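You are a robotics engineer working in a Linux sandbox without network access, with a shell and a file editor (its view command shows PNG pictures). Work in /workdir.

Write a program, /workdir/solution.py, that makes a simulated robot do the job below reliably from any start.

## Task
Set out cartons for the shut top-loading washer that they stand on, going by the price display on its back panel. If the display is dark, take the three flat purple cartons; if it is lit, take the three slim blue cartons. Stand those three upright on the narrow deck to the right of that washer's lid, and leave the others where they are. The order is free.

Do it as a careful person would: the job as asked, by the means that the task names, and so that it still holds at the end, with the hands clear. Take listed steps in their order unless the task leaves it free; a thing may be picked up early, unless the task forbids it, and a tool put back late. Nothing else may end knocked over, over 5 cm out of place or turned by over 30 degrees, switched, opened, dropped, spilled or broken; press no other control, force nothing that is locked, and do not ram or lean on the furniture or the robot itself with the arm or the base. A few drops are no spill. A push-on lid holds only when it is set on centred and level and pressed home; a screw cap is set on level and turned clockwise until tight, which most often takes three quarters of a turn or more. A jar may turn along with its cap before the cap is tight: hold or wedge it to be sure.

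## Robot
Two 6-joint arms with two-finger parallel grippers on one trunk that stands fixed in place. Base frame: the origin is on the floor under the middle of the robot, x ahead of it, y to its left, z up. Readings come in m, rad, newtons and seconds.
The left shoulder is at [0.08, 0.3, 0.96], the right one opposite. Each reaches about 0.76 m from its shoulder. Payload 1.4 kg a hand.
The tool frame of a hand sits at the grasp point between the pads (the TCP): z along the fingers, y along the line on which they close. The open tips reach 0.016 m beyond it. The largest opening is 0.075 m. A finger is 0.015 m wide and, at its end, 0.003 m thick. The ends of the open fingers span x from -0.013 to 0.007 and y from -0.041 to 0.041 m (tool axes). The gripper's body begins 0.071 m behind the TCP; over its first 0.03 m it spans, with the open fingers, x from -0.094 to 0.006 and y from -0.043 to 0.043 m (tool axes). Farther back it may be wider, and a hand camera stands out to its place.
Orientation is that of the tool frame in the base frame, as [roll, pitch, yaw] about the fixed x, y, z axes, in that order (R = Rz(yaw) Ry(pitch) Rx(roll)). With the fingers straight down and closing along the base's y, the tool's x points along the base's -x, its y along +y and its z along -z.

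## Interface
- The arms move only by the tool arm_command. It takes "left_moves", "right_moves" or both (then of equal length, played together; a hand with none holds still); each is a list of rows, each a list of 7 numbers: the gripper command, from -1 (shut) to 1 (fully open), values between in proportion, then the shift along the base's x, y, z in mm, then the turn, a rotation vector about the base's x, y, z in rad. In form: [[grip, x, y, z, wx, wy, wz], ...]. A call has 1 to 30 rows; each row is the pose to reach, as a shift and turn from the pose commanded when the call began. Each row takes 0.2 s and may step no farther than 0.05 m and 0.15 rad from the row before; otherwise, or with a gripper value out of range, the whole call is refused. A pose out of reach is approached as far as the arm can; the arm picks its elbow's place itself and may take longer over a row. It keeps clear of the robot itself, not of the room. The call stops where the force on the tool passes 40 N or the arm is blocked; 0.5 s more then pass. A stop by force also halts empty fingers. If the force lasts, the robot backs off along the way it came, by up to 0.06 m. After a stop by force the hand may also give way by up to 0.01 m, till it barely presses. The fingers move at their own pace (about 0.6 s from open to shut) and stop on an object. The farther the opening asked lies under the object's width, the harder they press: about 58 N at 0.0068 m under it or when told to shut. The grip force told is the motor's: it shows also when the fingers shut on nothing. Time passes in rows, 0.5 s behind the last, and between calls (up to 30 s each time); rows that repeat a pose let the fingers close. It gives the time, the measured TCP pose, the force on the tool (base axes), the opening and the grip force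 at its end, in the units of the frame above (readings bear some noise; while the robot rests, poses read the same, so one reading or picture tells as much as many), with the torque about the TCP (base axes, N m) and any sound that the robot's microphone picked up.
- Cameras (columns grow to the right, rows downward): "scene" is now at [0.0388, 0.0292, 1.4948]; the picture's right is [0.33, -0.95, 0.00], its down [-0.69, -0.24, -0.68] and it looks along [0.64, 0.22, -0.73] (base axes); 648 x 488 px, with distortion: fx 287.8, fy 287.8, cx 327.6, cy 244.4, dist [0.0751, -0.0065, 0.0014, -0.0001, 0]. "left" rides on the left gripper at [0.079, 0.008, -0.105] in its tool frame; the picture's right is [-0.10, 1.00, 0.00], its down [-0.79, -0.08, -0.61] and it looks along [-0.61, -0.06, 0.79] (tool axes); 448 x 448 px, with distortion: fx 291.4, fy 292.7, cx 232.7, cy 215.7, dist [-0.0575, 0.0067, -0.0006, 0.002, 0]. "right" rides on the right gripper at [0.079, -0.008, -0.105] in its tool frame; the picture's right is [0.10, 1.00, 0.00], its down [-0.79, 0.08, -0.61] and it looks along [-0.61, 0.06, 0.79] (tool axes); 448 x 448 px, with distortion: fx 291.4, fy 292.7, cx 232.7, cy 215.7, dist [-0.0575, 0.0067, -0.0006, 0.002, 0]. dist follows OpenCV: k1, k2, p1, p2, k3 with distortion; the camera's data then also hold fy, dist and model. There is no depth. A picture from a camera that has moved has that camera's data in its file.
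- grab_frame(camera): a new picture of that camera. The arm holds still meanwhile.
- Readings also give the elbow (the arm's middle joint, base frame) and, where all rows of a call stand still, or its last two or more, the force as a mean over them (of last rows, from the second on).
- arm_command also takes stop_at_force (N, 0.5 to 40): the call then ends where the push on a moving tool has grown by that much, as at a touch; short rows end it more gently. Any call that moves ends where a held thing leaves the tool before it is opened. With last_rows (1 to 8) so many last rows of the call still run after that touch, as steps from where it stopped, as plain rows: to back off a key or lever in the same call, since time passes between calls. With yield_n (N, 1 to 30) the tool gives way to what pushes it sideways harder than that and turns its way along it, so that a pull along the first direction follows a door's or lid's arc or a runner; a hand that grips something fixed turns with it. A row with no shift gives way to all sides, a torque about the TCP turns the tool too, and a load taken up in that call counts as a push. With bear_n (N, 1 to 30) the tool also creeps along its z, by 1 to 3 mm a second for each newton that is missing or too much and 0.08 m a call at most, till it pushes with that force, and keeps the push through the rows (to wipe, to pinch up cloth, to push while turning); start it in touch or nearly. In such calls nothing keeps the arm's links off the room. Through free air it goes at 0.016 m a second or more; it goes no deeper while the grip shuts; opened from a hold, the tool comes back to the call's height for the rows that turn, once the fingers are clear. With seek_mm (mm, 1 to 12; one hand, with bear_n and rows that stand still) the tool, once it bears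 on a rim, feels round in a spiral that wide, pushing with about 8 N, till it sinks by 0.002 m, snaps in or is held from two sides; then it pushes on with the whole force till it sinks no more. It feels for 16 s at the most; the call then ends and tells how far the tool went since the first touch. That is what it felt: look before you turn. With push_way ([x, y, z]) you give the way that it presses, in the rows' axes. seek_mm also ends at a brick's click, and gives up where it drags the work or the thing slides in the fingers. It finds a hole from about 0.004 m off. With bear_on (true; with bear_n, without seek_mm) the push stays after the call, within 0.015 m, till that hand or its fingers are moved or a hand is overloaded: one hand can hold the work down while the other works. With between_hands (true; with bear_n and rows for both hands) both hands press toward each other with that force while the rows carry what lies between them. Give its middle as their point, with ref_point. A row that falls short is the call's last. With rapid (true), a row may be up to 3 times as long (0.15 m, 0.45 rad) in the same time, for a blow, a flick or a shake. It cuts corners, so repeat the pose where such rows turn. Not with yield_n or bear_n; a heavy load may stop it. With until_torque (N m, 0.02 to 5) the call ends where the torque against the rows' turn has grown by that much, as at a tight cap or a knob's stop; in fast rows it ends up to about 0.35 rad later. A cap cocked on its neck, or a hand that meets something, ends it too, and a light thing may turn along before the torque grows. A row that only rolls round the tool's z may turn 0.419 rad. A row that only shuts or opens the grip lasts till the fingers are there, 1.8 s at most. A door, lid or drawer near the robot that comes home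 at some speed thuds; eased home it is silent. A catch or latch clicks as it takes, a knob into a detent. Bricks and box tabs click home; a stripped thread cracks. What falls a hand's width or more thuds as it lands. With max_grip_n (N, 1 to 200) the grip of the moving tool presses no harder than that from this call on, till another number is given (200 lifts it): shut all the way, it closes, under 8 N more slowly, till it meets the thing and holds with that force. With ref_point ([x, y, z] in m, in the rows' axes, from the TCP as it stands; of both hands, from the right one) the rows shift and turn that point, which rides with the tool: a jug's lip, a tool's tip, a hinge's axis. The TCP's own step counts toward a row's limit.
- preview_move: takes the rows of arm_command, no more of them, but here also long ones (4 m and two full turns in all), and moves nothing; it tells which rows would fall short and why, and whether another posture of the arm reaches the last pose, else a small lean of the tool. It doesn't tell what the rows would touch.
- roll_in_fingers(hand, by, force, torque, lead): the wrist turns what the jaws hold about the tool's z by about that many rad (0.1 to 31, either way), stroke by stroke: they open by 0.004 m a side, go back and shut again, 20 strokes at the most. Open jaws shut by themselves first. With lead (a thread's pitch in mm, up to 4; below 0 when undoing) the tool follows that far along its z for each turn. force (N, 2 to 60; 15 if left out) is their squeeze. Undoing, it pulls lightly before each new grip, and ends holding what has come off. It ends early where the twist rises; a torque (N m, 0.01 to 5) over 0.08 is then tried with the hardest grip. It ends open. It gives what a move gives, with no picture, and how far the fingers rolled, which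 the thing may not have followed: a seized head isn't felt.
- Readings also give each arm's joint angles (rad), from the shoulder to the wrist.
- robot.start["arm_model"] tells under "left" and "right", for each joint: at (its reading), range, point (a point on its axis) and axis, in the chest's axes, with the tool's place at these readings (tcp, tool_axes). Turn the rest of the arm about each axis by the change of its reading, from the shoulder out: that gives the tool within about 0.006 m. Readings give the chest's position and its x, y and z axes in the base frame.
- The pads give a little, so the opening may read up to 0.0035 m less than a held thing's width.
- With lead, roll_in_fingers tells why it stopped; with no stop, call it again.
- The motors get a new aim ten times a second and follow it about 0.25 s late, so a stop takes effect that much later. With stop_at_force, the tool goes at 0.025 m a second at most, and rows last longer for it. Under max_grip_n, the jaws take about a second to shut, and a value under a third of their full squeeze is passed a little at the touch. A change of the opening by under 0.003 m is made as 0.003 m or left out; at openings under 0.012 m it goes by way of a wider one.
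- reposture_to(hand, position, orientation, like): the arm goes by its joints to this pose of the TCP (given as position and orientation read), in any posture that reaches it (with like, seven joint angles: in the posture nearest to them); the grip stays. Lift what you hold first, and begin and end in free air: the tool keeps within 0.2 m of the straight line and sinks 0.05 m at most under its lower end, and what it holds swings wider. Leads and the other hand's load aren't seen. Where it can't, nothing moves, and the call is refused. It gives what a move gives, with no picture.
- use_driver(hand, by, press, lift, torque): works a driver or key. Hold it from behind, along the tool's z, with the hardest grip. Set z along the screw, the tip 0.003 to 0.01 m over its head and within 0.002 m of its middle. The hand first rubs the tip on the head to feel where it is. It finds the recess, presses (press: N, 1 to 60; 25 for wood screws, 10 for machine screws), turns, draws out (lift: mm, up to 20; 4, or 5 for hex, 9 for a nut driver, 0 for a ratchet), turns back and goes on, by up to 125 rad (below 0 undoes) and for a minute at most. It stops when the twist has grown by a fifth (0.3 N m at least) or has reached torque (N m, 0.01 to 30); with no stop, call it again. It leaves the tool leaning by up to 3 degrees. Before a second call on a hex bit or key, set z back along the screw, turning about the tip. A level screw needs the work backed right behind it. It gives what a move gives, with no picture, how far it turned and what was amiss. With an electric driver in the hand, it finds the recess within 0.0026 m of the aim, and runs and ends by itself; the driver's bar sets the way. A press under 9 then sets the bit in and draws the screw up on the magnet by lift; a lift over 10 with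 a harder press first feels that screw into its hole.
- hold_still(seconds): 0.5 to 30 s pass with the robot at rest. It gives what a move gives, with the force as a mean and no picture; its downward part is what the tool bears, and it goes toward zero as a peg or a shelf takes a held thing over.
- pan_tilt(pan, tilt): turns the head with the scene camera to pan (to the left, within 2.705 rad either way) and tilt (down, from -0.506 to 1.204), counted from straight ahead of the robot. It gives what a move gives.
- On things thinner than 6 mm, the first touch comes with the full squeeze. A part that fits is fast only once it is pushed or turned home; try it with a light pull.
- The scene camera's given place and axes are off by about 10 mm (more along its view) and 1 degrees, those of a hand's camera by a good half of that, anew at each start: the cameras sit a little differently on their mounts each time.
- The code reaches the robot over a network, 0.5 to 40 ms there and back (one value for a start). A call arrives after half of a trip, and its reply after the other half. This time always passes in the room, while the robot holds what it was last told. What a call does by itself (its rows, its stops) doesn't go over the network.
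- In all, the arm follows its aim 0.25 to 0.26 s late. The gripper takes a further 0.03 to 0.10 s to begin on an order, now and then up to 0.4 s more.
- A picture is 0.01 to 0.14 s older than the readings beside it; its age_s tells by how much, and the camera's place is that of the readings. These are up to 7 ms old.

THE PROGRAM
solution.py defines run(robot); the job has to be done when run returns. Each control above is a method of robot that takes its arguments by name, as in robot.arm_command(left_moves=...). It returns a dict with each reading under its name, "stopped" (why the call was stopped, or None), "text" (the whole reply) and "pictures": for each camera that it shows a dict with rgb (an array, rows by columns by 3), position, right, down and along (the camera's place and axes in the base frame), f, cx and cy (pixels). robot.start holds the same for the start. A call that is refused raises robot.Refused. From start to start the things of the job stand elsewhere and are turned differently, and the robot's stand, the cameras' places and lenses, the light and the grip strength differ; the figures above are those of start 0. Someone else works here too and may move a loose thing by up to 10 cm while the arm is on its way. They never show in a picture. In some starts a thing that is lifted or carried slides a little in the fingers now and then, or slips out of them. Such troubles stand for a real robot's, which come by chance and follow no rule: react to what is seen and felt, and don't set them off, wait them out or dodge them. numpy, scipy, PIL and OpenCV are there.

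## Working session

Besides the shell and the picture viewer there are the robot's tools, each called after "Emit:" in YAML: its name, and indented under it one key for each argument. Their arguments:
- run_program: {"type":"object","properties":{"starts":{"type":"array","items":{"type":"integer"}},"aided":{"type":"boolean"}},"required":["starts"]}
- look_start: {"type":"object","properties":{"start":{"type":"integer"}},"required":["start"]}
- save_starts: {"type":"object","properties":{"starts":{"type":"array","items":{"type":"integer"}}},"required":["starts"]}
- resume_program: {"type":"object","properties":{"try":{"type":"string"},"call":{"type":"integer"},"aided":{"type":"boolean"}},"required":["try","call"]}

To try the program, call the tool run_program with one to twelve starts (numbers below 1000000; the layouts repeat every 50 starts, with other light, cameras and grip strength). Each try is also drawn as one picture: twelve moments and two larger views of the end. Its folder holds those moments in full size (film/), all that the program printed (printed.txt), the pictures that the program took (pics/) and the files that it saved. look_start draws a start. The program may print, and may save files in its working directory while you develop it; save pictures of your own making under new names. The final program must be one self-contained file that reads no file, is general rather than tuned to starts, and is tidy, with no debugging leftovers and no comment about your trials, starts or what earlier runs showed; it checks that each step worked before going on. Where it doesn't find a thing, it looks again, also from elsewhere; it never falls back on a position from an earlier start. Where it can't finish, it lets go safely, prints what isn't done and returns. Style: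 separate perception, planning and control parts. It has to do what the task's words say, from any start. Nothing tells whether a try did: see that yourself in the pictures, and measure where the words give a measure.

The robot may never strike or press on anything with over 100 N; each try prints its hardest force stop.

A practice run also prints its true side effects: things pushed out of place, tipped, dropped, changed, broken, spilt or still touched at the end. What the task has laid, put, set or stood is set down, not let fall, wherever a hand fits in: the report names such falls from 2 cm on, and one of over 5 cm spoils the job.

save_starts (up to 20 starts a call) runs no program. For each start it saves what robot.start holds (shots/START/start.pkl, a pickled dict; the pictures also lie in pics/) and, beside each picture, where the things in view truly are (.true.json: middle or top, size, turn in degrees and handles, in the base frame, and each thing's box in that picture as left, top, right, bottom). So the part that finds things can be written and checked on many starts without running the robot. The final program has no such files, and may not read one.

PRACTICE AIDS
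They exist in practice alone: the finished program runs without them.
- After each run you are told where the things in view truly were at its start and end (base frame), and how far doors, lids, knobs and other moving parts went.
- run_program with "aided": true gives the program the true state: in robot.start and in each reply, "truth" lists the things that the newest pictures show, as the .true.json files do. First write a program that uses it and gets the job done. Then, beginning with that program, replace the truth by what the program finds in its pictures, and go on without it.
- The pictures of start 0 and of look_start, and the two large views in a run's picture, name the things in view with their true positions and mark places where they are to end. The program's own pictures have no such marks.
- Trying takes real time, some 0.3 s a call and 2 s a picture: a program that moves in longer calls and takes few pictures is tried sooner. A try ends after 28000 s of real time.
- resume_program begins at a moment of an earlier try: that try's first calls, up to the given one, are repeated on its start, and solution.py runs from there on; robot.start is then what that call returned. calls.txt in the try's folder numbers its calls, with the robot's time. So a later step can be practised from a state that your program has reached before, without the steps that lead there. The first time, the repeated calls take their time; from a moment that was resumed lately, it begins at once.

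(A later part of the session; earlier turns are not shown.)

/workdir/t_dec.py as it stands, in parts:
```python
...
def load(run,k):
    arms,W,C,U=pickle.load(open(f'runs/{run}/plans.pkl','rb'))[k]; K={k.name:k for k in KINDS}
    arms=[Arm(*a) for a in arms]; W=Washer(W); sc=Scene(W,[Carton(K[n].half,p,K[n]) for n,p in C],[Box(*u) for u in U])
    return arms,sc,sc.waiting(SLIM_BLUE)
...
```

Emit:
run_program:
  starts: [12047,12100,12201,12302,12403,12504,12605,12706,12807,12908,13010,13111]

```text
start 12047: the program ran to its end; ended at 325 s after 164 calls; force stops 0; side effects: none; picture: runs/021_start12047/film.png
truly, at the start (base frame, m): dye catcher box middle [0.536, 0.124, 0.984], turned -13.0 degrees; washer five deck top [0.555, -0.02, 0.908], turned -90.0 degrees; dye catcher box middle [0.435, 0.209, 0.984], turned -78.0 degrees; dye catcher box middle [0.623, 0.223, 0.984], turned 89.0 degrees; washer five lid middle [0.558, 0.257, 0.915], turned to -0.0 degrees (shut 0.0, open 99.0); washer six lid middle [0.558, -0.401, 0.915], turned to -0.0 degrees (shut 0.0, open 99.0); dryer sheet box middle [0.703, 0.27, 0.932], turned -90.0 degrees; dryer sheet box middle [0.703, 0.38, 0.932], turned -90.0 degrees; dryer sheet box middle [0.703, 0.16, 0.932], turned -90.0 degrees
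truly, at the end (base frame, m): dye catcher box middle [0.436, -0.03, 0.973], turned 0.0 degrees; dye catcher box middle [0.557, -0.02, 0.973], turned -76.0 degrees; dye catcher box middle [0.68, -0.022, 0.973], turned 165.0 degrees; washer six lid middle [0.558, -0.401, 0.915], turned to -0.0 degrees (shut 0.0, open 99.0); washer five lid middle [0.558, 0.257, 0.915], turned to -0.0 degrees (shut 0.0, open 99.0)
truly, parts that move: washer five lid turns from 0 (shut) to 99 (open) degrees: -0 at the start, -0 to -0 on the way, -0 at the end; washer six lid turns from 0 (shut) to 99 (open) degrees: -0 at the start, -0 to -0 on the way, -0 at the end; washer five hot button slides from 0 (shut) to 2 (open) mm: -0 at the start, -0 to -0 on the way, -0 at the end; washer five gentle button slides from 0 (shut) to 2 (open) mm: -0 at the start, -0 to -0 on the way, -0 at the end; washer five rinse button slides from 0 (shut) to 2 (open) mm: -0 at the start, -0 to -0 on the way, -0 at the end; washer five warm button slides from 0 (shut) to 2 (open) mm: -0 at the start, -0 to -0 on the way, -0 at the end; washer five heavy button slides from 0 (shut) to 2 (open) mm: -0 at the start, -0 to -0 on the way, -0 at the end; washer five cold button slides from 0 (shut) to 2 (open) mm: -0 at the start, -0 to -0 on the way, -0 at the end
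The display is lit: the slim blue cartons are wanted.
Setting the carton down on the way: it has slid in the fingers.
Setting the carton down on the way: it has slid in the fingers.
Done: the three cartons stand on the deck.

start 12100: the program ran to its end; ended at 288 s after 153 calls; force stops 0; side effects: none; picture: runs/021_start12100/film.png
truly, at the start (base frame, m): dye catcher box middle [0.51, 0.064, 0.984], turned 108.0 degrees; washer five deck top [0.605, -0.07, 0.908], turned -90.0 degrees; dye catcher box middle [0.587, 0.212, 0.984], turned 108.0 degrees; dye catcher box middle [0.598, 0.33, 0.984], turned -165.0 degrees; washer five lid middle [0.608, 0.207, 0.915], turned to -0.0 degrees (shut 0.0, open 99.0); washer six lid middle [0.608, -0.451, 0.915], turned to -0.0 degrees (shut 0.0, open 99.0); dryer sheet box middle [0.746, 0.33, 0.932], turned -90.0 degrees; dryer sheet box middle [0.746, 0.22, 0.932], turned -90.0 degrees
truly, at the end (base frame, m): dye catcher box middle [0.705, -0.07, 0.973], turned -165.0 degrees; dye catcher box middle [0.45, -0.07, 0.973], turned 88.0 degrees; dye catcher box middle [0.566, -0.079, 0.973], turned -179.0 degrees; washer six lid middle [0.608, -0.451, 0.915], turned to -0.0 degrees (shut 0.0, open 99.0)
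truly, parts that move: washer five lid turns from 0 (shut) to 99 (open) degrees: -0 at the start, -0 to -0 on the way, -0 at the end; washer six lid turns from 0 (shut) to 99 (open) degrees: -0 at the start, -0 to -0 on the way, -0 at the end; washer five gentle button slides from 0 (shut) to 2 (open) mm: -0 at the start, -0 to -0 on the way, -0 at the end; washer five hot button slides from 0 (shut) to 2 (open) mm: -0 at the start, -0 to -0 on the way, -0 at the end; washer five rinse button slides from 0 (shut) to 2 (open) mm: -0 at the start, -0 to -0 on the way, -0 at the end; washer five warm button slides from 0 (shut) to 2 (open) mm: -0 at the start, -0 to -0 on the way, -0 at the end; washer five heavy button slides from 0 (shut) to 2 (open) mm: -0 at the start, -0 to -0 on the way, -0 at the end; washer five cold button slides from 0 (shut) to 2 (open) mm: -0 at the start, -0 to -0 on the way, -0 at the end
The display is lit: the slim blue cartons are wanted.
Done: the three cartons stand on the deck.

start 12201: the program ran to its end; ended at 234 s after 126 calls; force stops 0; side effects: none; picture: runs/021_start12201/film.png
truly, at the start (base frame, m): dye catcher box middle [0.484, 0.131, 0.984], turned 140.0 degrees; washer five deck top [0.555, -0.07, 0.908], turned -90.0 degrees; dye catcher box middle [0.47, 0.238, 0.984], turned -19.0 degrees; dye catcher box middle [0.461, 0.337, 0.984], turned -155.0 degrees; washer five lid middle [0.558, 0.207, 0.915], turned to -0.0 degrees (shut 0.0, open 99.0); washer six lid middle [0.558, -0.451, 0.915], turned to -0.0 degrees (shut 0.0, open 99.0); dryer sheet box middle [0.63, 0.253, 0.932], turned -90.0 degrees; dryer sheet box middle [0.63, 0.363, 0.932], turned -90.0 degrees; dryer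 sheet box middle [0.63, 0.143, 0.932], turned -90.0 degrees
truly, at the end (base frame, m): dye catcher box middle [0.417, -0.068, 0.973], turned 137.0 degrees; dye catcher box middle [0.676, -0.074, 0.973], turned -16.0 degrees; dye catcher box middle [0.516, -0.067, 0.973], turned 89.0 degrees; washer six lid middle [0.558, -0.451, 0.915], turned to -0.0 degrees (shut 0.0, open 99.0); dryer sheet box middle [0.63, 0.363, 0.932], turned -90.0 degrees
truly, parts that move: washer five lid turns from 0 (shut) to 99 (open) degrees: -0 at the start, -0 to -0 on the way, -0 at the end; washer six lid turns from 0 (shut) to 99 (open) degrees: -0 at the start, -0 to -0 on the way, -0 at the end; washer five gentle button slides from 0 (shut) to 2 (open) mm: -0 at the start, -0 to -0 on the way, -0 at the end; washer five hot button slides from 0 (shut) to 2 (open) mm: -0 at the start, -0 to -0 on the way, -0 at the end; washer five rinse button slides from 0 (shut) to 2 (open) mm: -0 at the start, -0 to -0 on the way, -0 at the end; washer five warm button slides from 0 (shut) to 2 (open) mm: -0 at the start, -0 to -0 on the way, -0 at the end; washer five heavy button slides from 0 (shut) to 2 (open) mm: -0 at the start, -0 to -0 on the way, -0 at the end; washer five cold button slides from 0 (shut) to 2 (open) mm: -0 at the start, -0 to -0 on the way, -0 at the end
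The display is lit: the slim blue cartons are wanted.
Done: the three cartons stand on the deck.

start 12302: the program ran to its end; ended at 262 s after 140 calls; force stops 0; side effects: none; picture: runs/021_start12302/film.png
truly, at the start (base frame, m): dye catcher box middle [0.508, 0.088, 0.984], turned 45.0 degrees; washer five deck top [0.555, -0.02, 0.908], turned -90.0 degrees; dye catcher box middle [0.486, 0.207, 0.984], turned 5.0 degrees; dye catcher box middle [0.517, 0.418, 0.984], turned 30.0 degrees; washer five lid middle [0.558, 0.257, 0.915], turned to -0.0 degrees (shut 0.0, open 99.0); washer six lid middle [0.558, -0.401, 0.915], turned to -0.0 degrees (shut 0.0, open 99.0); dryer sheet box middle [0.665, 0.27, 0.932], turned -90.0 degrees; dryer sheet box middle [0.665, 0.38, 0.932], turned -90.0 degrees; dryer sheet box middle [0.665, 0.16, 0.932], turned -90.0 degrees
truly, at the end (base frame, m): dye catcher box middle [0.656, -0.017, 0.973], turned 0.0 degrees; dye catcher box middle [0.515, -0.031, 0.973], turned 0.0 degrees; dye catcher box middle [0.402, -0.021, 0.973], turned -90.0 degrees; washer six lid middle [0.558, -0.401, 0.915], turned to -0.0 degrees (shut 0.0, open 99.0)
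truly, parts that move: washer five lid turns from 0 (shut) to 99 (open) degrees: -0 at the start, -0 to -0 on the way, -0 at the end; washer six lid turns from 0 (shut) to 99 (open) degrees: -0 at the start, -0 to -0 on the way, -0 at the end; washer five start button slides from 0 (shut) to 2 (open) mm: -0 at the start, -0 to -0 on the way, -0 at the end; washer five heavy button slides from 0 (shut) to 2 (open) mm: -0 at the start, -0 to -0 on the way, -0 at the end; washer five cold button slides from 0 (shut) to 2 (open) mm: -0 at the start, -0 to -0 on the way, -0 at the end; washer five rinse button slides from 0 (shut) to 2 (open) mm: -0 at the start, -0 to -0 on the way, -0 at the end; washer five warm button slides from 0 (shut) to 2 (open) mm: -0 at the start, -0 to -0 on the way, -0 at the end; washer five gentle button slides from 0 (shut) to 2 (open) mm: -0 at the start, -0 to -0 on the way, -0 at the end
The display is lit: the slim blue cartons are wanted.
Setting the carton down on the way: it has slid in the fingers.
Done: the three cartons stand on the deck.

start 12403: the program ran to its end; ended at 225 s after 120 calls; force stops 0; side effects: none; picture: runs/021_start12403/film.png
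truly, at the start (base frame, m): dye catcher box middle [0.674, 0.006, 0.984], turned -10.0 degrees; washer five deck top [0.655, -0.12, 0.908], turned -90.0 degrees; dye catcher box middle [0.621, 0.105, 0.984], turned 19.0 degrees; dye catcher box middle [0.581, 0.235, 0.984], turned -13.0 degrees; washer five lid middle [0.658, 0.157, 0.915], turned to -0.0 degrees (shut 0.0, open 99.0); washer six lid middle [0.658, -0.501, 0.915], turned to -0.0 degrees (shut 0.0, open 99.0)
truly, at the end (base frame, m): dye catcher box middle [0.595, -0.122, 0.973], turned -15.0 degrees; dye catcher box middle [0.737, -0.119, 0.973], turned 15.0 degrees; dye catcher box middle [0.502, -0.121, 0.973], turned -75.0 degrees; washer six lid middle [0.658, -0.501, 0.915], turned to -0.0 degrees (shut 0.0, open 99.0)
truly, parts that move: washer five lid turns from 0 (shut) to 99 (open) degrees: -0 at the start, -0 to -0 on the way, -0 at the end; washer six lid turns from 0 (shut) to 99 (open) degrees: -0 at the start, -0 to -0 on the way, -0 at the end; washer five heavy button slides from 0 (shut) to 2 (open) mm: -0 at the start, -0 to -0 on the way, -0 at the end; washer five start button slides from 0 (shut) to 2 (open) mm: -0 at the start, -0 to -0 on the way, -0 at the end; washer five rinse button slides from 0 (shut) to 2 (open) mm: -0 at the start, -0 to -0 on the way, -0 at the end; washer five cold button slides from 0 (shut) to 2 (open) mm: -0 at the start, -0 to -0 on the way, -0 at the end; washer five warm button slides from 0 (shut) to 2 (open) mm: -0 at the start, -0 to -0 on the way, -0 at the end; washer five gentle button slides from 0 (shut) to 2 (open) mm: -0 at the start, -0 to -0 on the way, -0 at the end
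The display is lit: the slim blue cartons are wanted.
Done: the three cartons stand on the deck.

start 12504: the program ran to its end; ended at 285 s after 151 calls; force stops 0; side effects: none; picture: runs/021_start12504/film.png
truly, at the start (base frame, m): dye catcher box middle [0.634, 0.043, 0.984], turned 80.0 degrees; washer five deck top [0.605, -0.07, 0.908], turned -90.0 degrees; dye catcher box middle [0.532, 0.043, 0.984], turned 111.0 degrees; dye catcher box middle [0.592, 0.27, 0.984], turned 140.0 degrees; washer five lid middle [0.608, 0.207, 0.915], turned to -0.0 degrees (shut 0.0, open 99.0); washer six lid middle [0.608, -0.451, 0.915], turned to -0.0 degrees (shut 0.0, open 99.0); dryer sheet box middle [0.733, 0.33, 0.932], turned -90.0 degrees; dryer sheet box middle [0.733, 0.22, 0.932], turned -90.0 degrees
truly, at the end (base frame, m): dye catcher box middle [0.705, -0.071, 0.973], turned 31.0 degrees; washer five deck top [0.605, -0.07, 0.908], turned -90.0 degrees; dye catcher box middle [0.49, -0.085, 0.973], turned -178.0 degrees; dye catcher box middle [0.605, -0.066, 0.973], turned 105.0 degrees; washer six lid middle [0.608, -0.451, 0.915], turned to -0.0 degrees (shut 0.0, open 99.0)
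truly, parts that move: washer five lid turns from 0 (shut) to 99 (open) degrees: -0 at the start, -0 to -0 on the way, -0 at the end; washer six lid turns from 0 (shut) to 99 (open) degrees: -0 at the start, -0 to -0 on the way, -0 at the end; washer five gentle button slides from 0 (shut) to 2 (open) mm: -0 at the start, -0 to -0 on the way, -0 at the end; washer five hot button slides from 0 (shut) to 2 (open) mm: -0 at the start, -0 to -0 on the way, -0 at the end; washer five rinse button slides from 0 (shut) to 2 (open) mm: -0 at the start, -0 to -0 on the way, -0 at the end; washer five warm button slides from 0 (shut) to 2 (open) mm: -0 at the start, -0 to -0 on the way, -0 at the end; washer five heavy button slides from 0 (shut) to 2 (open) mm: -0 at the start, -0 to -0 on the way, -0 at the end; washer five cold button slides from 0 (shut) to 2 (open) mm: -0 at the start, -0 to -0 on the way, -0 at the end
The display is lit: the slim blue cartons are wanted.
Done: the three cartons stand on the deck.

start 12605: the program ran to its end; ended at 236 s after 127 calls; force stops 0; side effects: none; picture: runs/021_start12605/film.png
truly, at the start (base frame, m): dye catcher box middle [0.543, -0.004, 0.984], turned 179.0 degrees; washer five deck top [0.605, -0.12, 0.908], turned -90.0 degrees; dye catcher box middle [0.546, 0.111, 0.984], turned 150.0 degrees; dye catcher box middle [0.506, 0.267, 0.984], turned 62.0 degrees; washer five lid middle [0.608, 0.157, 0.915], turned to -0.0 degrees (shut 0.0, open 99.0); dryer sheet box middle [0.68, 0.244, 0.932], turned -90.0 degrees; washer six lid middle [0.608, -0.501, 0.915], turned to -0.0 degrees (shut 0.0, open 99.0); dryer sheet box middle [0.68, 0.134, 0.932], turned -90.0 degrees
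truly, at the end (base frame, m): dye catcher box middle [0.706, -0.129, 0.973], turned -180.0 degrees; dye catcher box middle [0.565, -0.122, 0.973], turned 164.0 degrees; dye catcher box middle [0.451, -0.118, 0.973], turned -90.0 degrees; washer six lid middle [0.608, -0.501, 0.915], turned to -0.0 degrees (shut 0.0, open 99.0)
truly, parts that move: washer five lid turns from 0 (shut) to 99 (open) degrees: -0 at the start, -0 to -0 on the way, -0 at the end; washer six lid turns from 0 (shut) to 99 (open) degrees: -0 at the start, -0 to -0 on the way, -0 at the end; washer five gentle button slides from 0 (shut) to 2 (open) mm: -0 at the start, -0 to -0 on the way, -0 at the end; washer five rinse button slides from 0 (shut) to 2 (open) mm: -0 at the start, -0 to -0 on the way, -0 at the end; washer five hot button slides from 0 (shut) to 2 (open) mm: -0 at the start, -0 to -0 on the way, -0 at the end; washer five warm button slides from 0 (shut) to 2 (open) mm: -0 at the start, -0 to -0 on the way, -0 at the end; washer five heavy button slides from 0 (shut) to 2 (open) mm: -0 at the start, -0 to -0 on the way, -0 at the end; washer five cold button slides from 0 (shut) to 2 (open) mm: -0 at the start, -0 to -0 on the way, -0 at the end
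The display is lit: the slim blue cartons are wanted.
Done: the three cartons stand on the deck.

start 12706: the program ran to its end; ended at 217 s after 116 calls; force stops 0; side effects: none; picture: runs/021_start12706/film.png
truly, at the start (base frame, m): dye catcher box middle [0.519, 0.08, 0.984], turned -113.0 degrees; washer five deck top [0.655, -0.07, 0.908], turned -90.0 degrees; dye catcher box middle [0.641, 0.162, 0.984], turned -66.0 degrees; dye catcher box middle [0.623, 0.362, 0.984], turned -30.0 degrees; washer five lid middle [0.658, 0.207, 0.915], turned to -0.0 degrees (shut 0.0, open 99.0); washer six lid middle [0.658, -0.451, 0.915], turned to -0.0 degrees (shut 0.0, open 99.0)
truly, at the end (base frame, m): dye catcher box middle [0.739, -0.069, 0.973], turned -165.0 degrees; washer five deck top [0.655, -0.07, 0.908], turned -90.0 degrees; dye catcher box middle [0.594, -0.072, 0.973], turned -16.0 degrees; dye catcher box middle [0.499, -0.072, 0.973], turned -75.0 degrees; washer six lid middle [0.658, -0.451, 0.915], turned to -0.0 degrees (shut 0.0, open 99.0)
truly, parts that move: washer five lid turns from 0 (shut) to 99 (open) degrees: -0 at the start, -0 to -0 on the way, -0 at the end; washer six lid turns from 0 (shut) to 99 (open) degrees: -0 at the start, -0 to -0 on the way, -0 at the end; washer five gentle button slides from 0 (shut) to 2 (open) mm: -0 at the start, -0 to -0 on the way, -0 at the end; washer five rinse button slides from 0 (shut) to 2 (open) mm: -0 at the start, -0 to -0 on the way, -0 at the end; washer five hot button slides from 0 (shut) to 2 (open) mm: -0 at the start, -0 to -0 on the way, -0 at the end; washer five heavy button slides from 0 (shut) to 2 (open) mm: -0 at the start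, -0 to -0 on the way, -0 at the end; washer five warm button slides from 0 (shut) to 2 (open) mm: -0 at the start, -0 to -0 on the way, -0 at the end; washer five cold button slides from 0 (shut) to 2 (open) mm: -0 at the start, -0 to -0 on the way, -0 at the end
The display is lit: the slim blue cartons are wanted.
Done: the three cartons stand on the deck.

start 12807: the program ran to its end; ended at 222 s after 114 calls; force stops 0; side effects: none; picture: runs/021_start12807/film.png
truly, at the start (base frame, m): dye catcher box middle [0.431, 0.123, 0.984], turned 7.0 degrees; washer five deck top [0.555, -0.07, 0.908], turned -90.0 degrees; dye catcher box middle [0.458, 0.207, 0.984], turned 166.0 degrees; dye catcher box middle [0.566, 0.271, 0.984], turned -75.0 degrees; washer five lid middle [0.558, 0.207, 0.915], turned to -0.0 degrees (shut 0.0, open 99.0); washer six lid middle [0.558, -0.451, 0.915], turned to -0.0 degrees (shut 0.0, open 99.0); dryer sheet box middle [0.668, 0.22, 0.932], turned -90.0 degrees; dryer sheet box middle [0.668, 0.11, 0.932], turned -90.0 degrees
truly, at the end (base frame, m): dye catcher box middle [0.417, -0.038, 0.973], turned 0.0 degrees; dye catcher box middle [0.537, -0.068, 0.973], turned 90.0 degrees; dye catcher box middle [0.657, -0.072, 0.973], turned -32.0 degrees; washer six lid middle [0.558, -0.451, 0.915], turned to -0.0 degrees (shut 0.0, open 99.0)
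truly, parts that move: washer five lid turns from 0 (shut) to 99 (open) degrees: -0 at the start, -0 to -0 on the way, -0 at the end; washer six lid turns from 0 (shut) to 99 (open) degrees: -0 at the start, -0 to -0 on the way, -0 at the end; washer four start button slides from 0 (shut) to 2 (open) mm: -0 at the start, -0 to -0 on the way, -0 at the end; washer four heavy button slides from 0 (shut) to 2 (open) mm: -0 at the start, -0 to -0 on the way, -0 at the end; washer four cold button slides from 0 (shut) to 2 (open) mm: -0 at the start, -0 to -0 on the way, -0 at the end; washer four rinse button slides from 0 (shut) to 2 (open) mm: -0 at the start, -0 to -0 on the way, -0 at the end; washer five gentle button slides from 0 (shut) to 2 (open) mm: -0 at the start, -0 to -0 on the way, -0 at the end; washer five hot button slides from 0 (shut) to 2 (open) mm: -0 at the start, -0 to -0 on the way, -0 at the end
The display is lit: the slim blue cartons are wanted.
Setting the carton down on the way: it has slid in the fingers.
Done: the three cartons stand on the deck.

start 12908: the program ran to its end; ended at 278 s after 147 calls; force stops 0; side effects: none; picture: runs/021_start12908/film.png
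truly, at the start (base frame, m): dye catcher box middle [0.555, 0.03, 0.984], turned -17.0 degrees; washer five deck top [0.655, -0.22, 0.908], turned -90.0 degrees; dye catcher box middle [0.687, -0.009, 0.984], turned -13.0 degrees; dye catcher box middle [0.524, 0.2, 0.984], turned -104.0 degrees; washer five lid middle [0.658, 0.057, 0.915], turned to -0.0 degrees (shut 0.0, open 99.0)
truly, at the end (base frame, m): dye catcher box middle [0.753, -0.23, 0.973], turned 0.0 degrees; dye catcher box middle [0.502, -0.219, 0.973], turned -75.0 degrees; dye catcher box middle [0.625, -0.219, 0.973], turned 177.0 degrees; washer six lid middle [0.658, -0.601, 0.915], turned to -0.0 degrees (shut 0.0, open 99.0)
truly, parts that move: washer five lid turns from 0 (shut) to 99 (open) degrees: -0 at the start, -0 to -0 on the way, -0 at the end; washer six lid turns from 0 (shut) to 99 (open) degrees: -0 at the start, -0 to -0 on the way, -0 at the end; washer five gentle button slides from 0 (shut) to 2 (open) mm: -0 at the start, -0 to -0 on the way, -0 at the end; washer five hot button slides from 0 (shut) to 2 (open) mm: -0 at the start, -0 to -0 on the way, -0 at the end; washer five rinse button slides from 0 (shut) to 2 (open) mm: -0 at the start, -0 to -0 on the way, -0 at the end; washer five warm button slides from 0 (shut) to 2 (open) mm: -0 at the start, -0 to -0 on the way, -0 at the end; washer five heavy button slides from 0 (shut) to 2 (open) mm: -0 at the start, -0 to -0 on the way, -0 at the end; washer five cold button slides from 0 (shut) to 2 (open) mm: -0 at the start, -0 to -0 on the way, -0 at the end
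The display is lit: the slim blue cartons are wanted.
Setting the carton down on the way: it has slid in the fingers.
Done: the three cartons stand on the deck.

start 13010: the program ran to its end; ended at 233 s after 127 calls; force stops 0; side effects: none; picture: runs/021_start13010/film.png
truly, at the start (base frame, m): dye catcher box middle [0.512, 0.141, 0.984], turned -171.0 degrees; washer five deck top [0.555, -0.02, 0.908], turned -90.0 degrees; dye catcher box middle [0.485, 0.22, 0.984], turned 178.0 degrees; dye catcher box middle [0.445, 0.343, 0.984], turned -122.0 degrees; washer five lid middle [0.558, 0.257, 0.915], turned to -0.0 degrees (shut 0.0, open 99.0); washer six lid middle [0.558, -0.401, 0.915], turned to -0.0 degrees (shut 0.0, open 99.0); dryer sheet box middle [0.691, 0.27, 0.932], turned -90.0 degrees; dryer sheet box middle [0.691, 0.38, 0.932], turned -90.0 degrees; dryer sheet box middle [0.691, 0.16, 0.932], turned -90.0 degrees
truly, at the end (base frame, m): dye catcher box middle [0.658, -0.022, 0.973], turned 179.0 degrees; dye catcher box middle [0.514, -0.029, 0.973], turned 179.0 degrees; dye catcher box middle [0.401, -0.022, 0.973], turned 89.0 degrees; washer six lid middle [0.558, -0.401, 0.915], turned to -0.0 degrees (shut 0.0, open 99.0); washer five lid middle [0.558, 0.257, 0.915], turned to -0.0 degrees (shut 0.0, open 99.0)
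truly, parts that move: washer five lid turns from 0 (shut) to 99 (open) degrees: -0 at the start, -0 to -0 on the way, -0 at the end; washer six lid turns from 0 (shut) to 99 (open) degrees: -0 at the start, -0 to -0 on the way, -0 at the end; washer five gentle button slides from 0 (shut) to 2 (open) mm: -0 at the start, -0 to -0 on the way, -0 at the end; washer five hot button slides from 0 (shut) to 2 (open) mm: -0 at the start, -0 to -0 on the way, -0 at the end; washer five rinse button slides from 0 (shut) to 2 (open) mm: -0 at the start, -0 to -0 on the way, -0 at the end; washer five warm button slides from 0 (shut) to 2 (open) mm: -0 at the start, -0 to -0 on the way, -0 at the end; washer five heavy button slides from 0 (shut) to 2 (open) mm: -0 at the start, -0 to -0 on the way, -0 at the end; washer five cold button slides from 0 (shut) to 2 (open) mm: -0 at the start, -0 to -0 on the way, -0 at the end
The display is lit: the slim blue cartons are wanted.
Done: the three cartons stand on the deck.

start 13111: the program ran to its end; ended at 462 s after 257 calls; force stops 0; side effects: none; picture: runs/021_start13111/film.png
truly, at the start (base frame, m): dye catcher box middle [0.525, 0.111, 0.984], turned -86.0 degrees; washer five deck top [0.655, -0.07, 0.908], turned -90.0 degrees; dye catcher box middle [0.619, 0.116, 0.984], turned -85.0 degrees; dye catcher box middle [0.615, 0.361, 0.984], turned -125.0 degrees; washer five lid middle [0.658, 0.207, 0.915], turned to -0.0 degrees (shut 0.0, open 99.0); washer six lid middle [0.658, -0.451, 0.915], turned to -0.0 degrees (shut 0.0, open 99.0); dryer sheet box middle [0.73, 0.256, 0.932], turned -90.0 degrees; dryer sheet box middle [0.73, 0.366, 0.932], turned -90.0 degrees
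truly, at the end (base frame, m): dye catcher box middle [0.637, -0.068, 0.973], turned -60.0 degrees; dye catcher box middle [0.757, -0.071, 0.973], turned 29.0 degrees; dye catcher box middle [0.523, -0.07, 0.973], turned 135.0 degrees; washer six lid middle [0.658, -0.451, 0.915], turned to -0.0 degrees (shut 0.0, open 99.0)
truly, parts that move: washer five lid turns from 0 (shut) to 99 (open) degrees: -0 at the start, -0 to -0 on the way, -0 at the end; washer six lid turns from 0 (shut) to 99 (open) degrees: -0 at the start, -0 to -0 on the way, -0 at the end; washer four start button slides from 0 (shut) to 2 (open) mm: -0 at the start, -0 to -0 on the way, -0 at the end; washer four heavy button slides from 0 (shut) to 2 (open) mm: -0 at the start, -0 to -0 on the way, -0 at the end; washer five hot button slides from 0 (shut) to 2 (open) mm: -0 at the start, -0 to -0 on the way, -0 at the end; washer five gentle button slides from 0 (shut) to 2 (open) mm: -0 at the start, -0 to -0 on the way, -0 at the end; washer five warm button slides from 0 (shut) to 2 (open) mm: -0 at the start, -0 to -0 on the way, -0 at the end; washer five rinse button slides from 0 (shut) to 2 (open) mm: -0 at the start, -0 to -0 on the way, -0 at the end
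The display is lit: the slim blue cartons are wanted.
Setting the carton down on the way: it has slid in the fingers.
Setting the carton down on the way: the way is blocked.
Done: the three cartons stand on the deck.
```

```bash
cd /workdir && export OMP_NUM_THREADS=1 && cmp solution.py w/final_v2.py && cmp solution.py runs/021_start13111/solution.py && echo "same file as tested"; cat t_end.py; grep -h "" shots/0/pics/000_scene.true.json | python3 -c "
import json,sys
for t in json.load(sys.stdin)['things']:
    if 'deck' in t['name'] or 'dye' in t['name']: print(t)
" | head -3
python3 - <<'E'
import numpy as np
R={12047:((.555,-.02),[(.436,-.03,0),(.557,-.02,-76),(.68,-.022,165)]),
12100:((.605,-.07),[(.705,-.07,-165),(.45,-.07,88),(.566,-.079,-179)]),
12201:((.555,-.07),[(.417,-.068,137),(.676,-.074,-16),(.516,-.067,89)]),
12302:((.555,-.02),[(.656,-.017,0),(.515,-.031,0),(.402,-.021,-90)]),
12403:((.655,-.12),[(.595,-.122,-15),(.737,-.119,15),(.502,-.121,-75)]),
12504:((.605,-.07),[(.705,-.071,31),(.49,-.085,-178),(.605,-.066,105)]),
12605:((.605,-.12),[(.706,-.129,-180),(.565,-.122,164),(.451,-.118,-90)]),
12706:((.655,-.07),[(.739,-.069,-165),(.594,-.072,-16),(.499,-.072,-75)]),
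12807:((.555,-.07),[(.417,-.038,0),(.537,-.068,90),(.657,-.072,-32)]),
12908:((.655,-.22),[(.753,-.23,0),(.502,-.219,-75),(.625,-.219,177)]),
13010:((.555,-.02),[(.658,-.022,179),(.514,-.029,179),(.401,-.022,89)]),
13111:((.655,-.07),[(.637,-.068,-60),(.757,-.071,29),(.523,-.07,135)])}
for s,(d,cs) in R.items():
    m=[]
    for x,y,a in cs:
        c,n=abs(np.cos(np.radians(a))),abs(np.sin(np.radians(a)))
        m.append(round(1000*min(.2-abs(x-d[0])-.045*c-.0175*n,.06-abs(y-d[1])-.045*n-.0175*c)))
    print(s,'mm inside the deck:',m)
E
```

```text
same file as tested
import numpy as np
def margins(deck,cs):
    out=[]
    for x,y,a in cs:
        a=np.radians(a); c,s=abs(np.cos(a)),abs(np.sin(a))
        out.append(round(1000*min(.2-abs(x-deck[0])-.045*c-.0175*s,.06-abs(y-deck[1])-.045*s-.0175*c)))
    return out
if __name__=='__main__':
  for k,(d,cs) in {513:((.605,-.07),[(.708,-.069,0),(.564,-.071,-15),(.448,-.07,-91)]),1018:((.655,-.02),[(.739,-.017,15),(.615,-.02,164),(.499,-.022,90)]),
 2027:((.605,-.12),[(.707,-.121,-164),(.565,-.132,179),(.451,-.122,89)]),3032:((.605,-.12),[(.707,-.131,179),(.568,-.12,165),(.452,-.123,89)]),
 4036:((.655,-.12),[(.737,-.117,15),(.52,-.12,-44),(.617,-.118,-45)]),5041:((.605,-.07),[(.566,-.079,-179),(.708,-.067,0),(.452,-.071,90)]),
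 6045:((.605,-.12),[(.705,-.121,16),(.567,-.129,180),(.45,-.12,88)]),7009:((.605,-.07),[(.707,-.069,0),(.565,-.071,-16),(.451,-.071,-91)]),
 8014:((.605,-.12),[(.708,-.119,0),(.565,-.131,179),(.45,-.119,-90)]),9023:((.655,-.02),[(.598,-.023,-16),(.504,-.02,104),(.716,-.021,164)]),
 10030:((.655,-.22),[(.779,-.231,0),(.655,-.221,0),(.537,-.211,180)]),11047:((.555,-.02),[(.43,-.03,0),(.68,-.02,-31),(.591,-.017,-142)])}.items(): print(k,margins(d,cs))
{'name': 'dye catcher box', 'centre': [0.51, 0.064, 0.984], 'size': [0.09, 0.035, 0.13], 'yaw': 108.0, 'tilt': 0, 'foot_top_z': [0.919, 1.049], 'box': [363, 227, 409, 273]}
{'name': 'washer five deck', 'top': [0.605, -0.07, 0.908], 'size': [0.12, 0.4], 'yaw': -90.0}
{'name': 'dye catcher box', 'centre': [0.587, 0.212, 0.984], 'size': [0.09, 0.035, 0.13], 'yaw': 108.0, 'tilt': 0, 'foot_top_z': [0.919, 1.049], 'box': [318, 195, 354, 240]}
12047 mm inside the deck: [32, 12, 27]
12100 mm inside the deck: [31, 14, 33]
12201 mm inside the deck: [15, 27, 12]
12302 mm inside the deck: [39, 32, 14]
12403 mm inside the deck: [29, 30, 11]
12504 mm inside the deck: [21, 26, 8]
12605 mm inside the deck: [33, 29, 13]
12706 mm inside the deck: [30, 29, 10]
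12807 mm inside the deck: [10, 13, 19]
12908 mm inside the deck: [32, 11, 39]
13010 mm inside the deck: [40, 33, 13]
13111 mm inside the deck: [10, 22, 16]
```

View /workdir/runs/021_start13111/film.png

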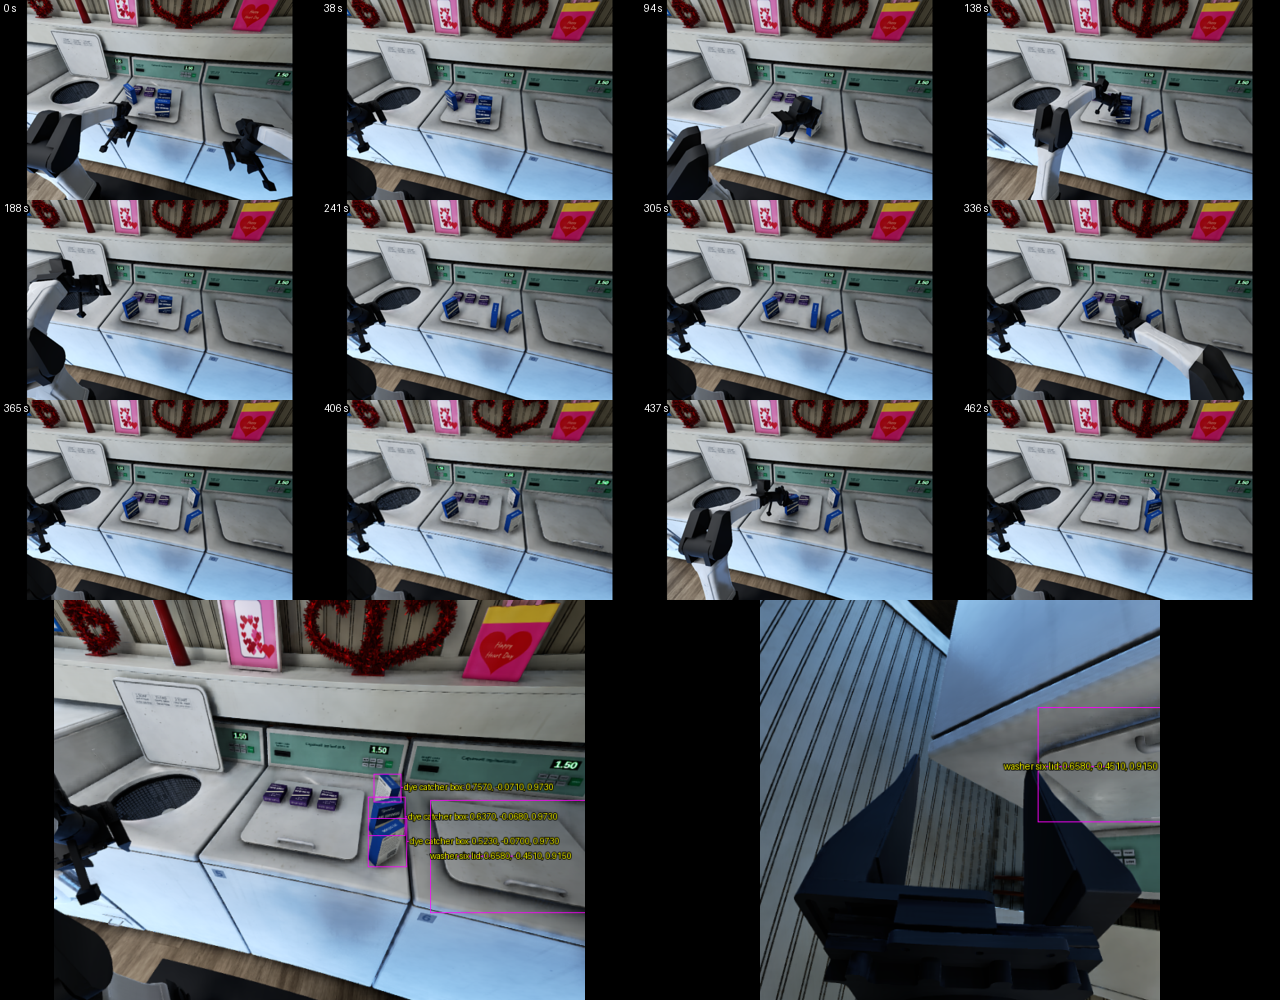

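View /workdir/runs/021_start12047/film.png

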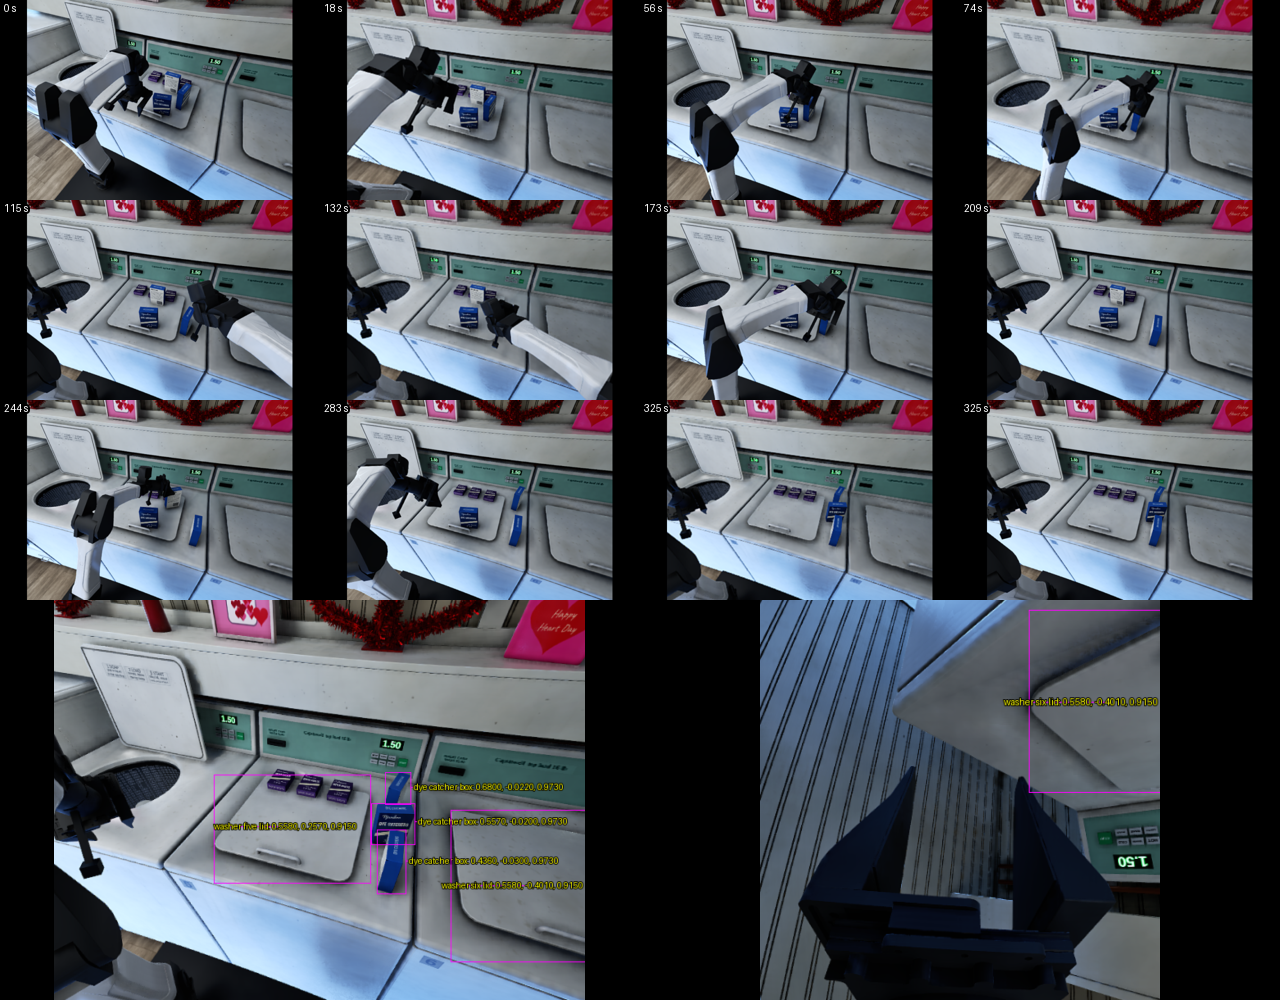

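```bash
cd /workdir && python3 - <<'E'
import cv2,glob,numpy as np
ims=[]
for r in sorted(glob.glob('runs/021_*')):
    im=cv2.imread(sorted(glob.glob(r+'/pics/*_scene.png'))[-1])[120:350,185:485]
    im=cv2.resize(im,(420,322)); cv2.putText(im,r[14:],(5,315),0,0.7,(0,0,255),2); ims.append(im)
cv2.imwrite('w/ends021.png',np.vstack([np.hstack(ims[i:i+4]) for i in (0,4,8)]))
E
grep -c "slid in" runs/021_*/printed.txt | grep -v ":0"; grep -H "blocked\|slipped\|Letting\|stopped\|Not done" runs/021_*/printed.txt; grep -n "open(\|pickle\|truth\|imwrite" solution.py
```

```text
runs/021_start12047/printed.txt:2
runs/021_start12302/printed.txt:1
runs/021_start12807/printed.txt:1
runs/021_start12908/printed.txt:1
runs/021_start13111/printed.txt:1
runs/021_start13111/printed.txt:Setting the carton down on the way: the way is blocked.
```

View /workdir/w/ends021.png

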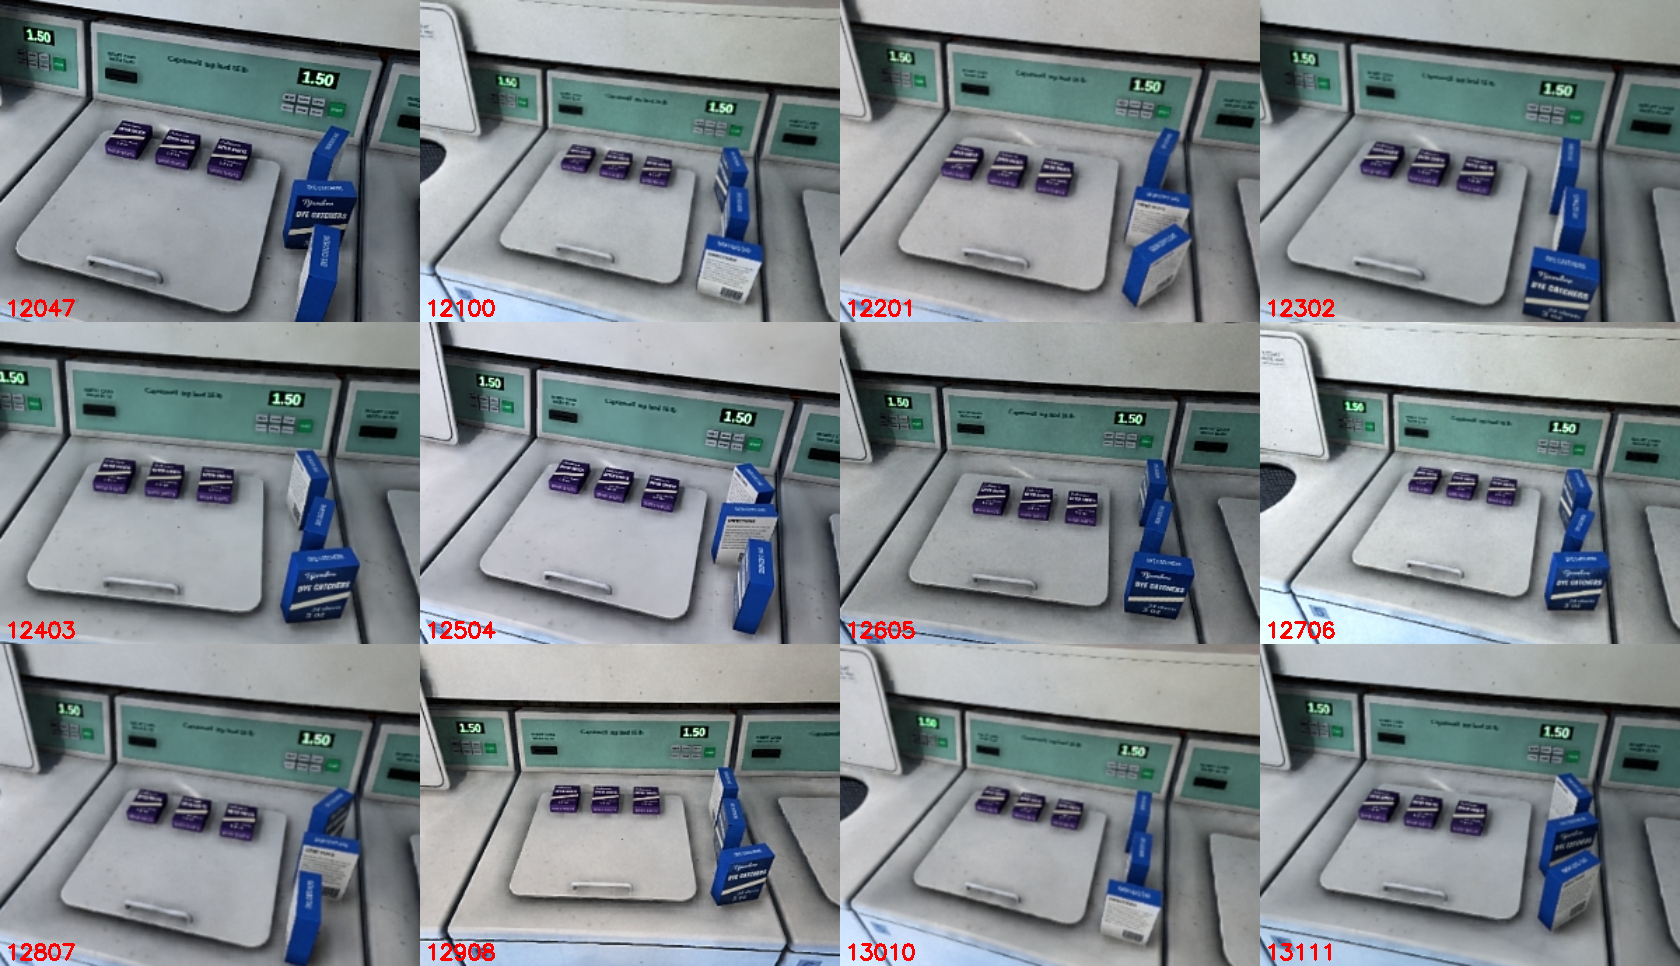

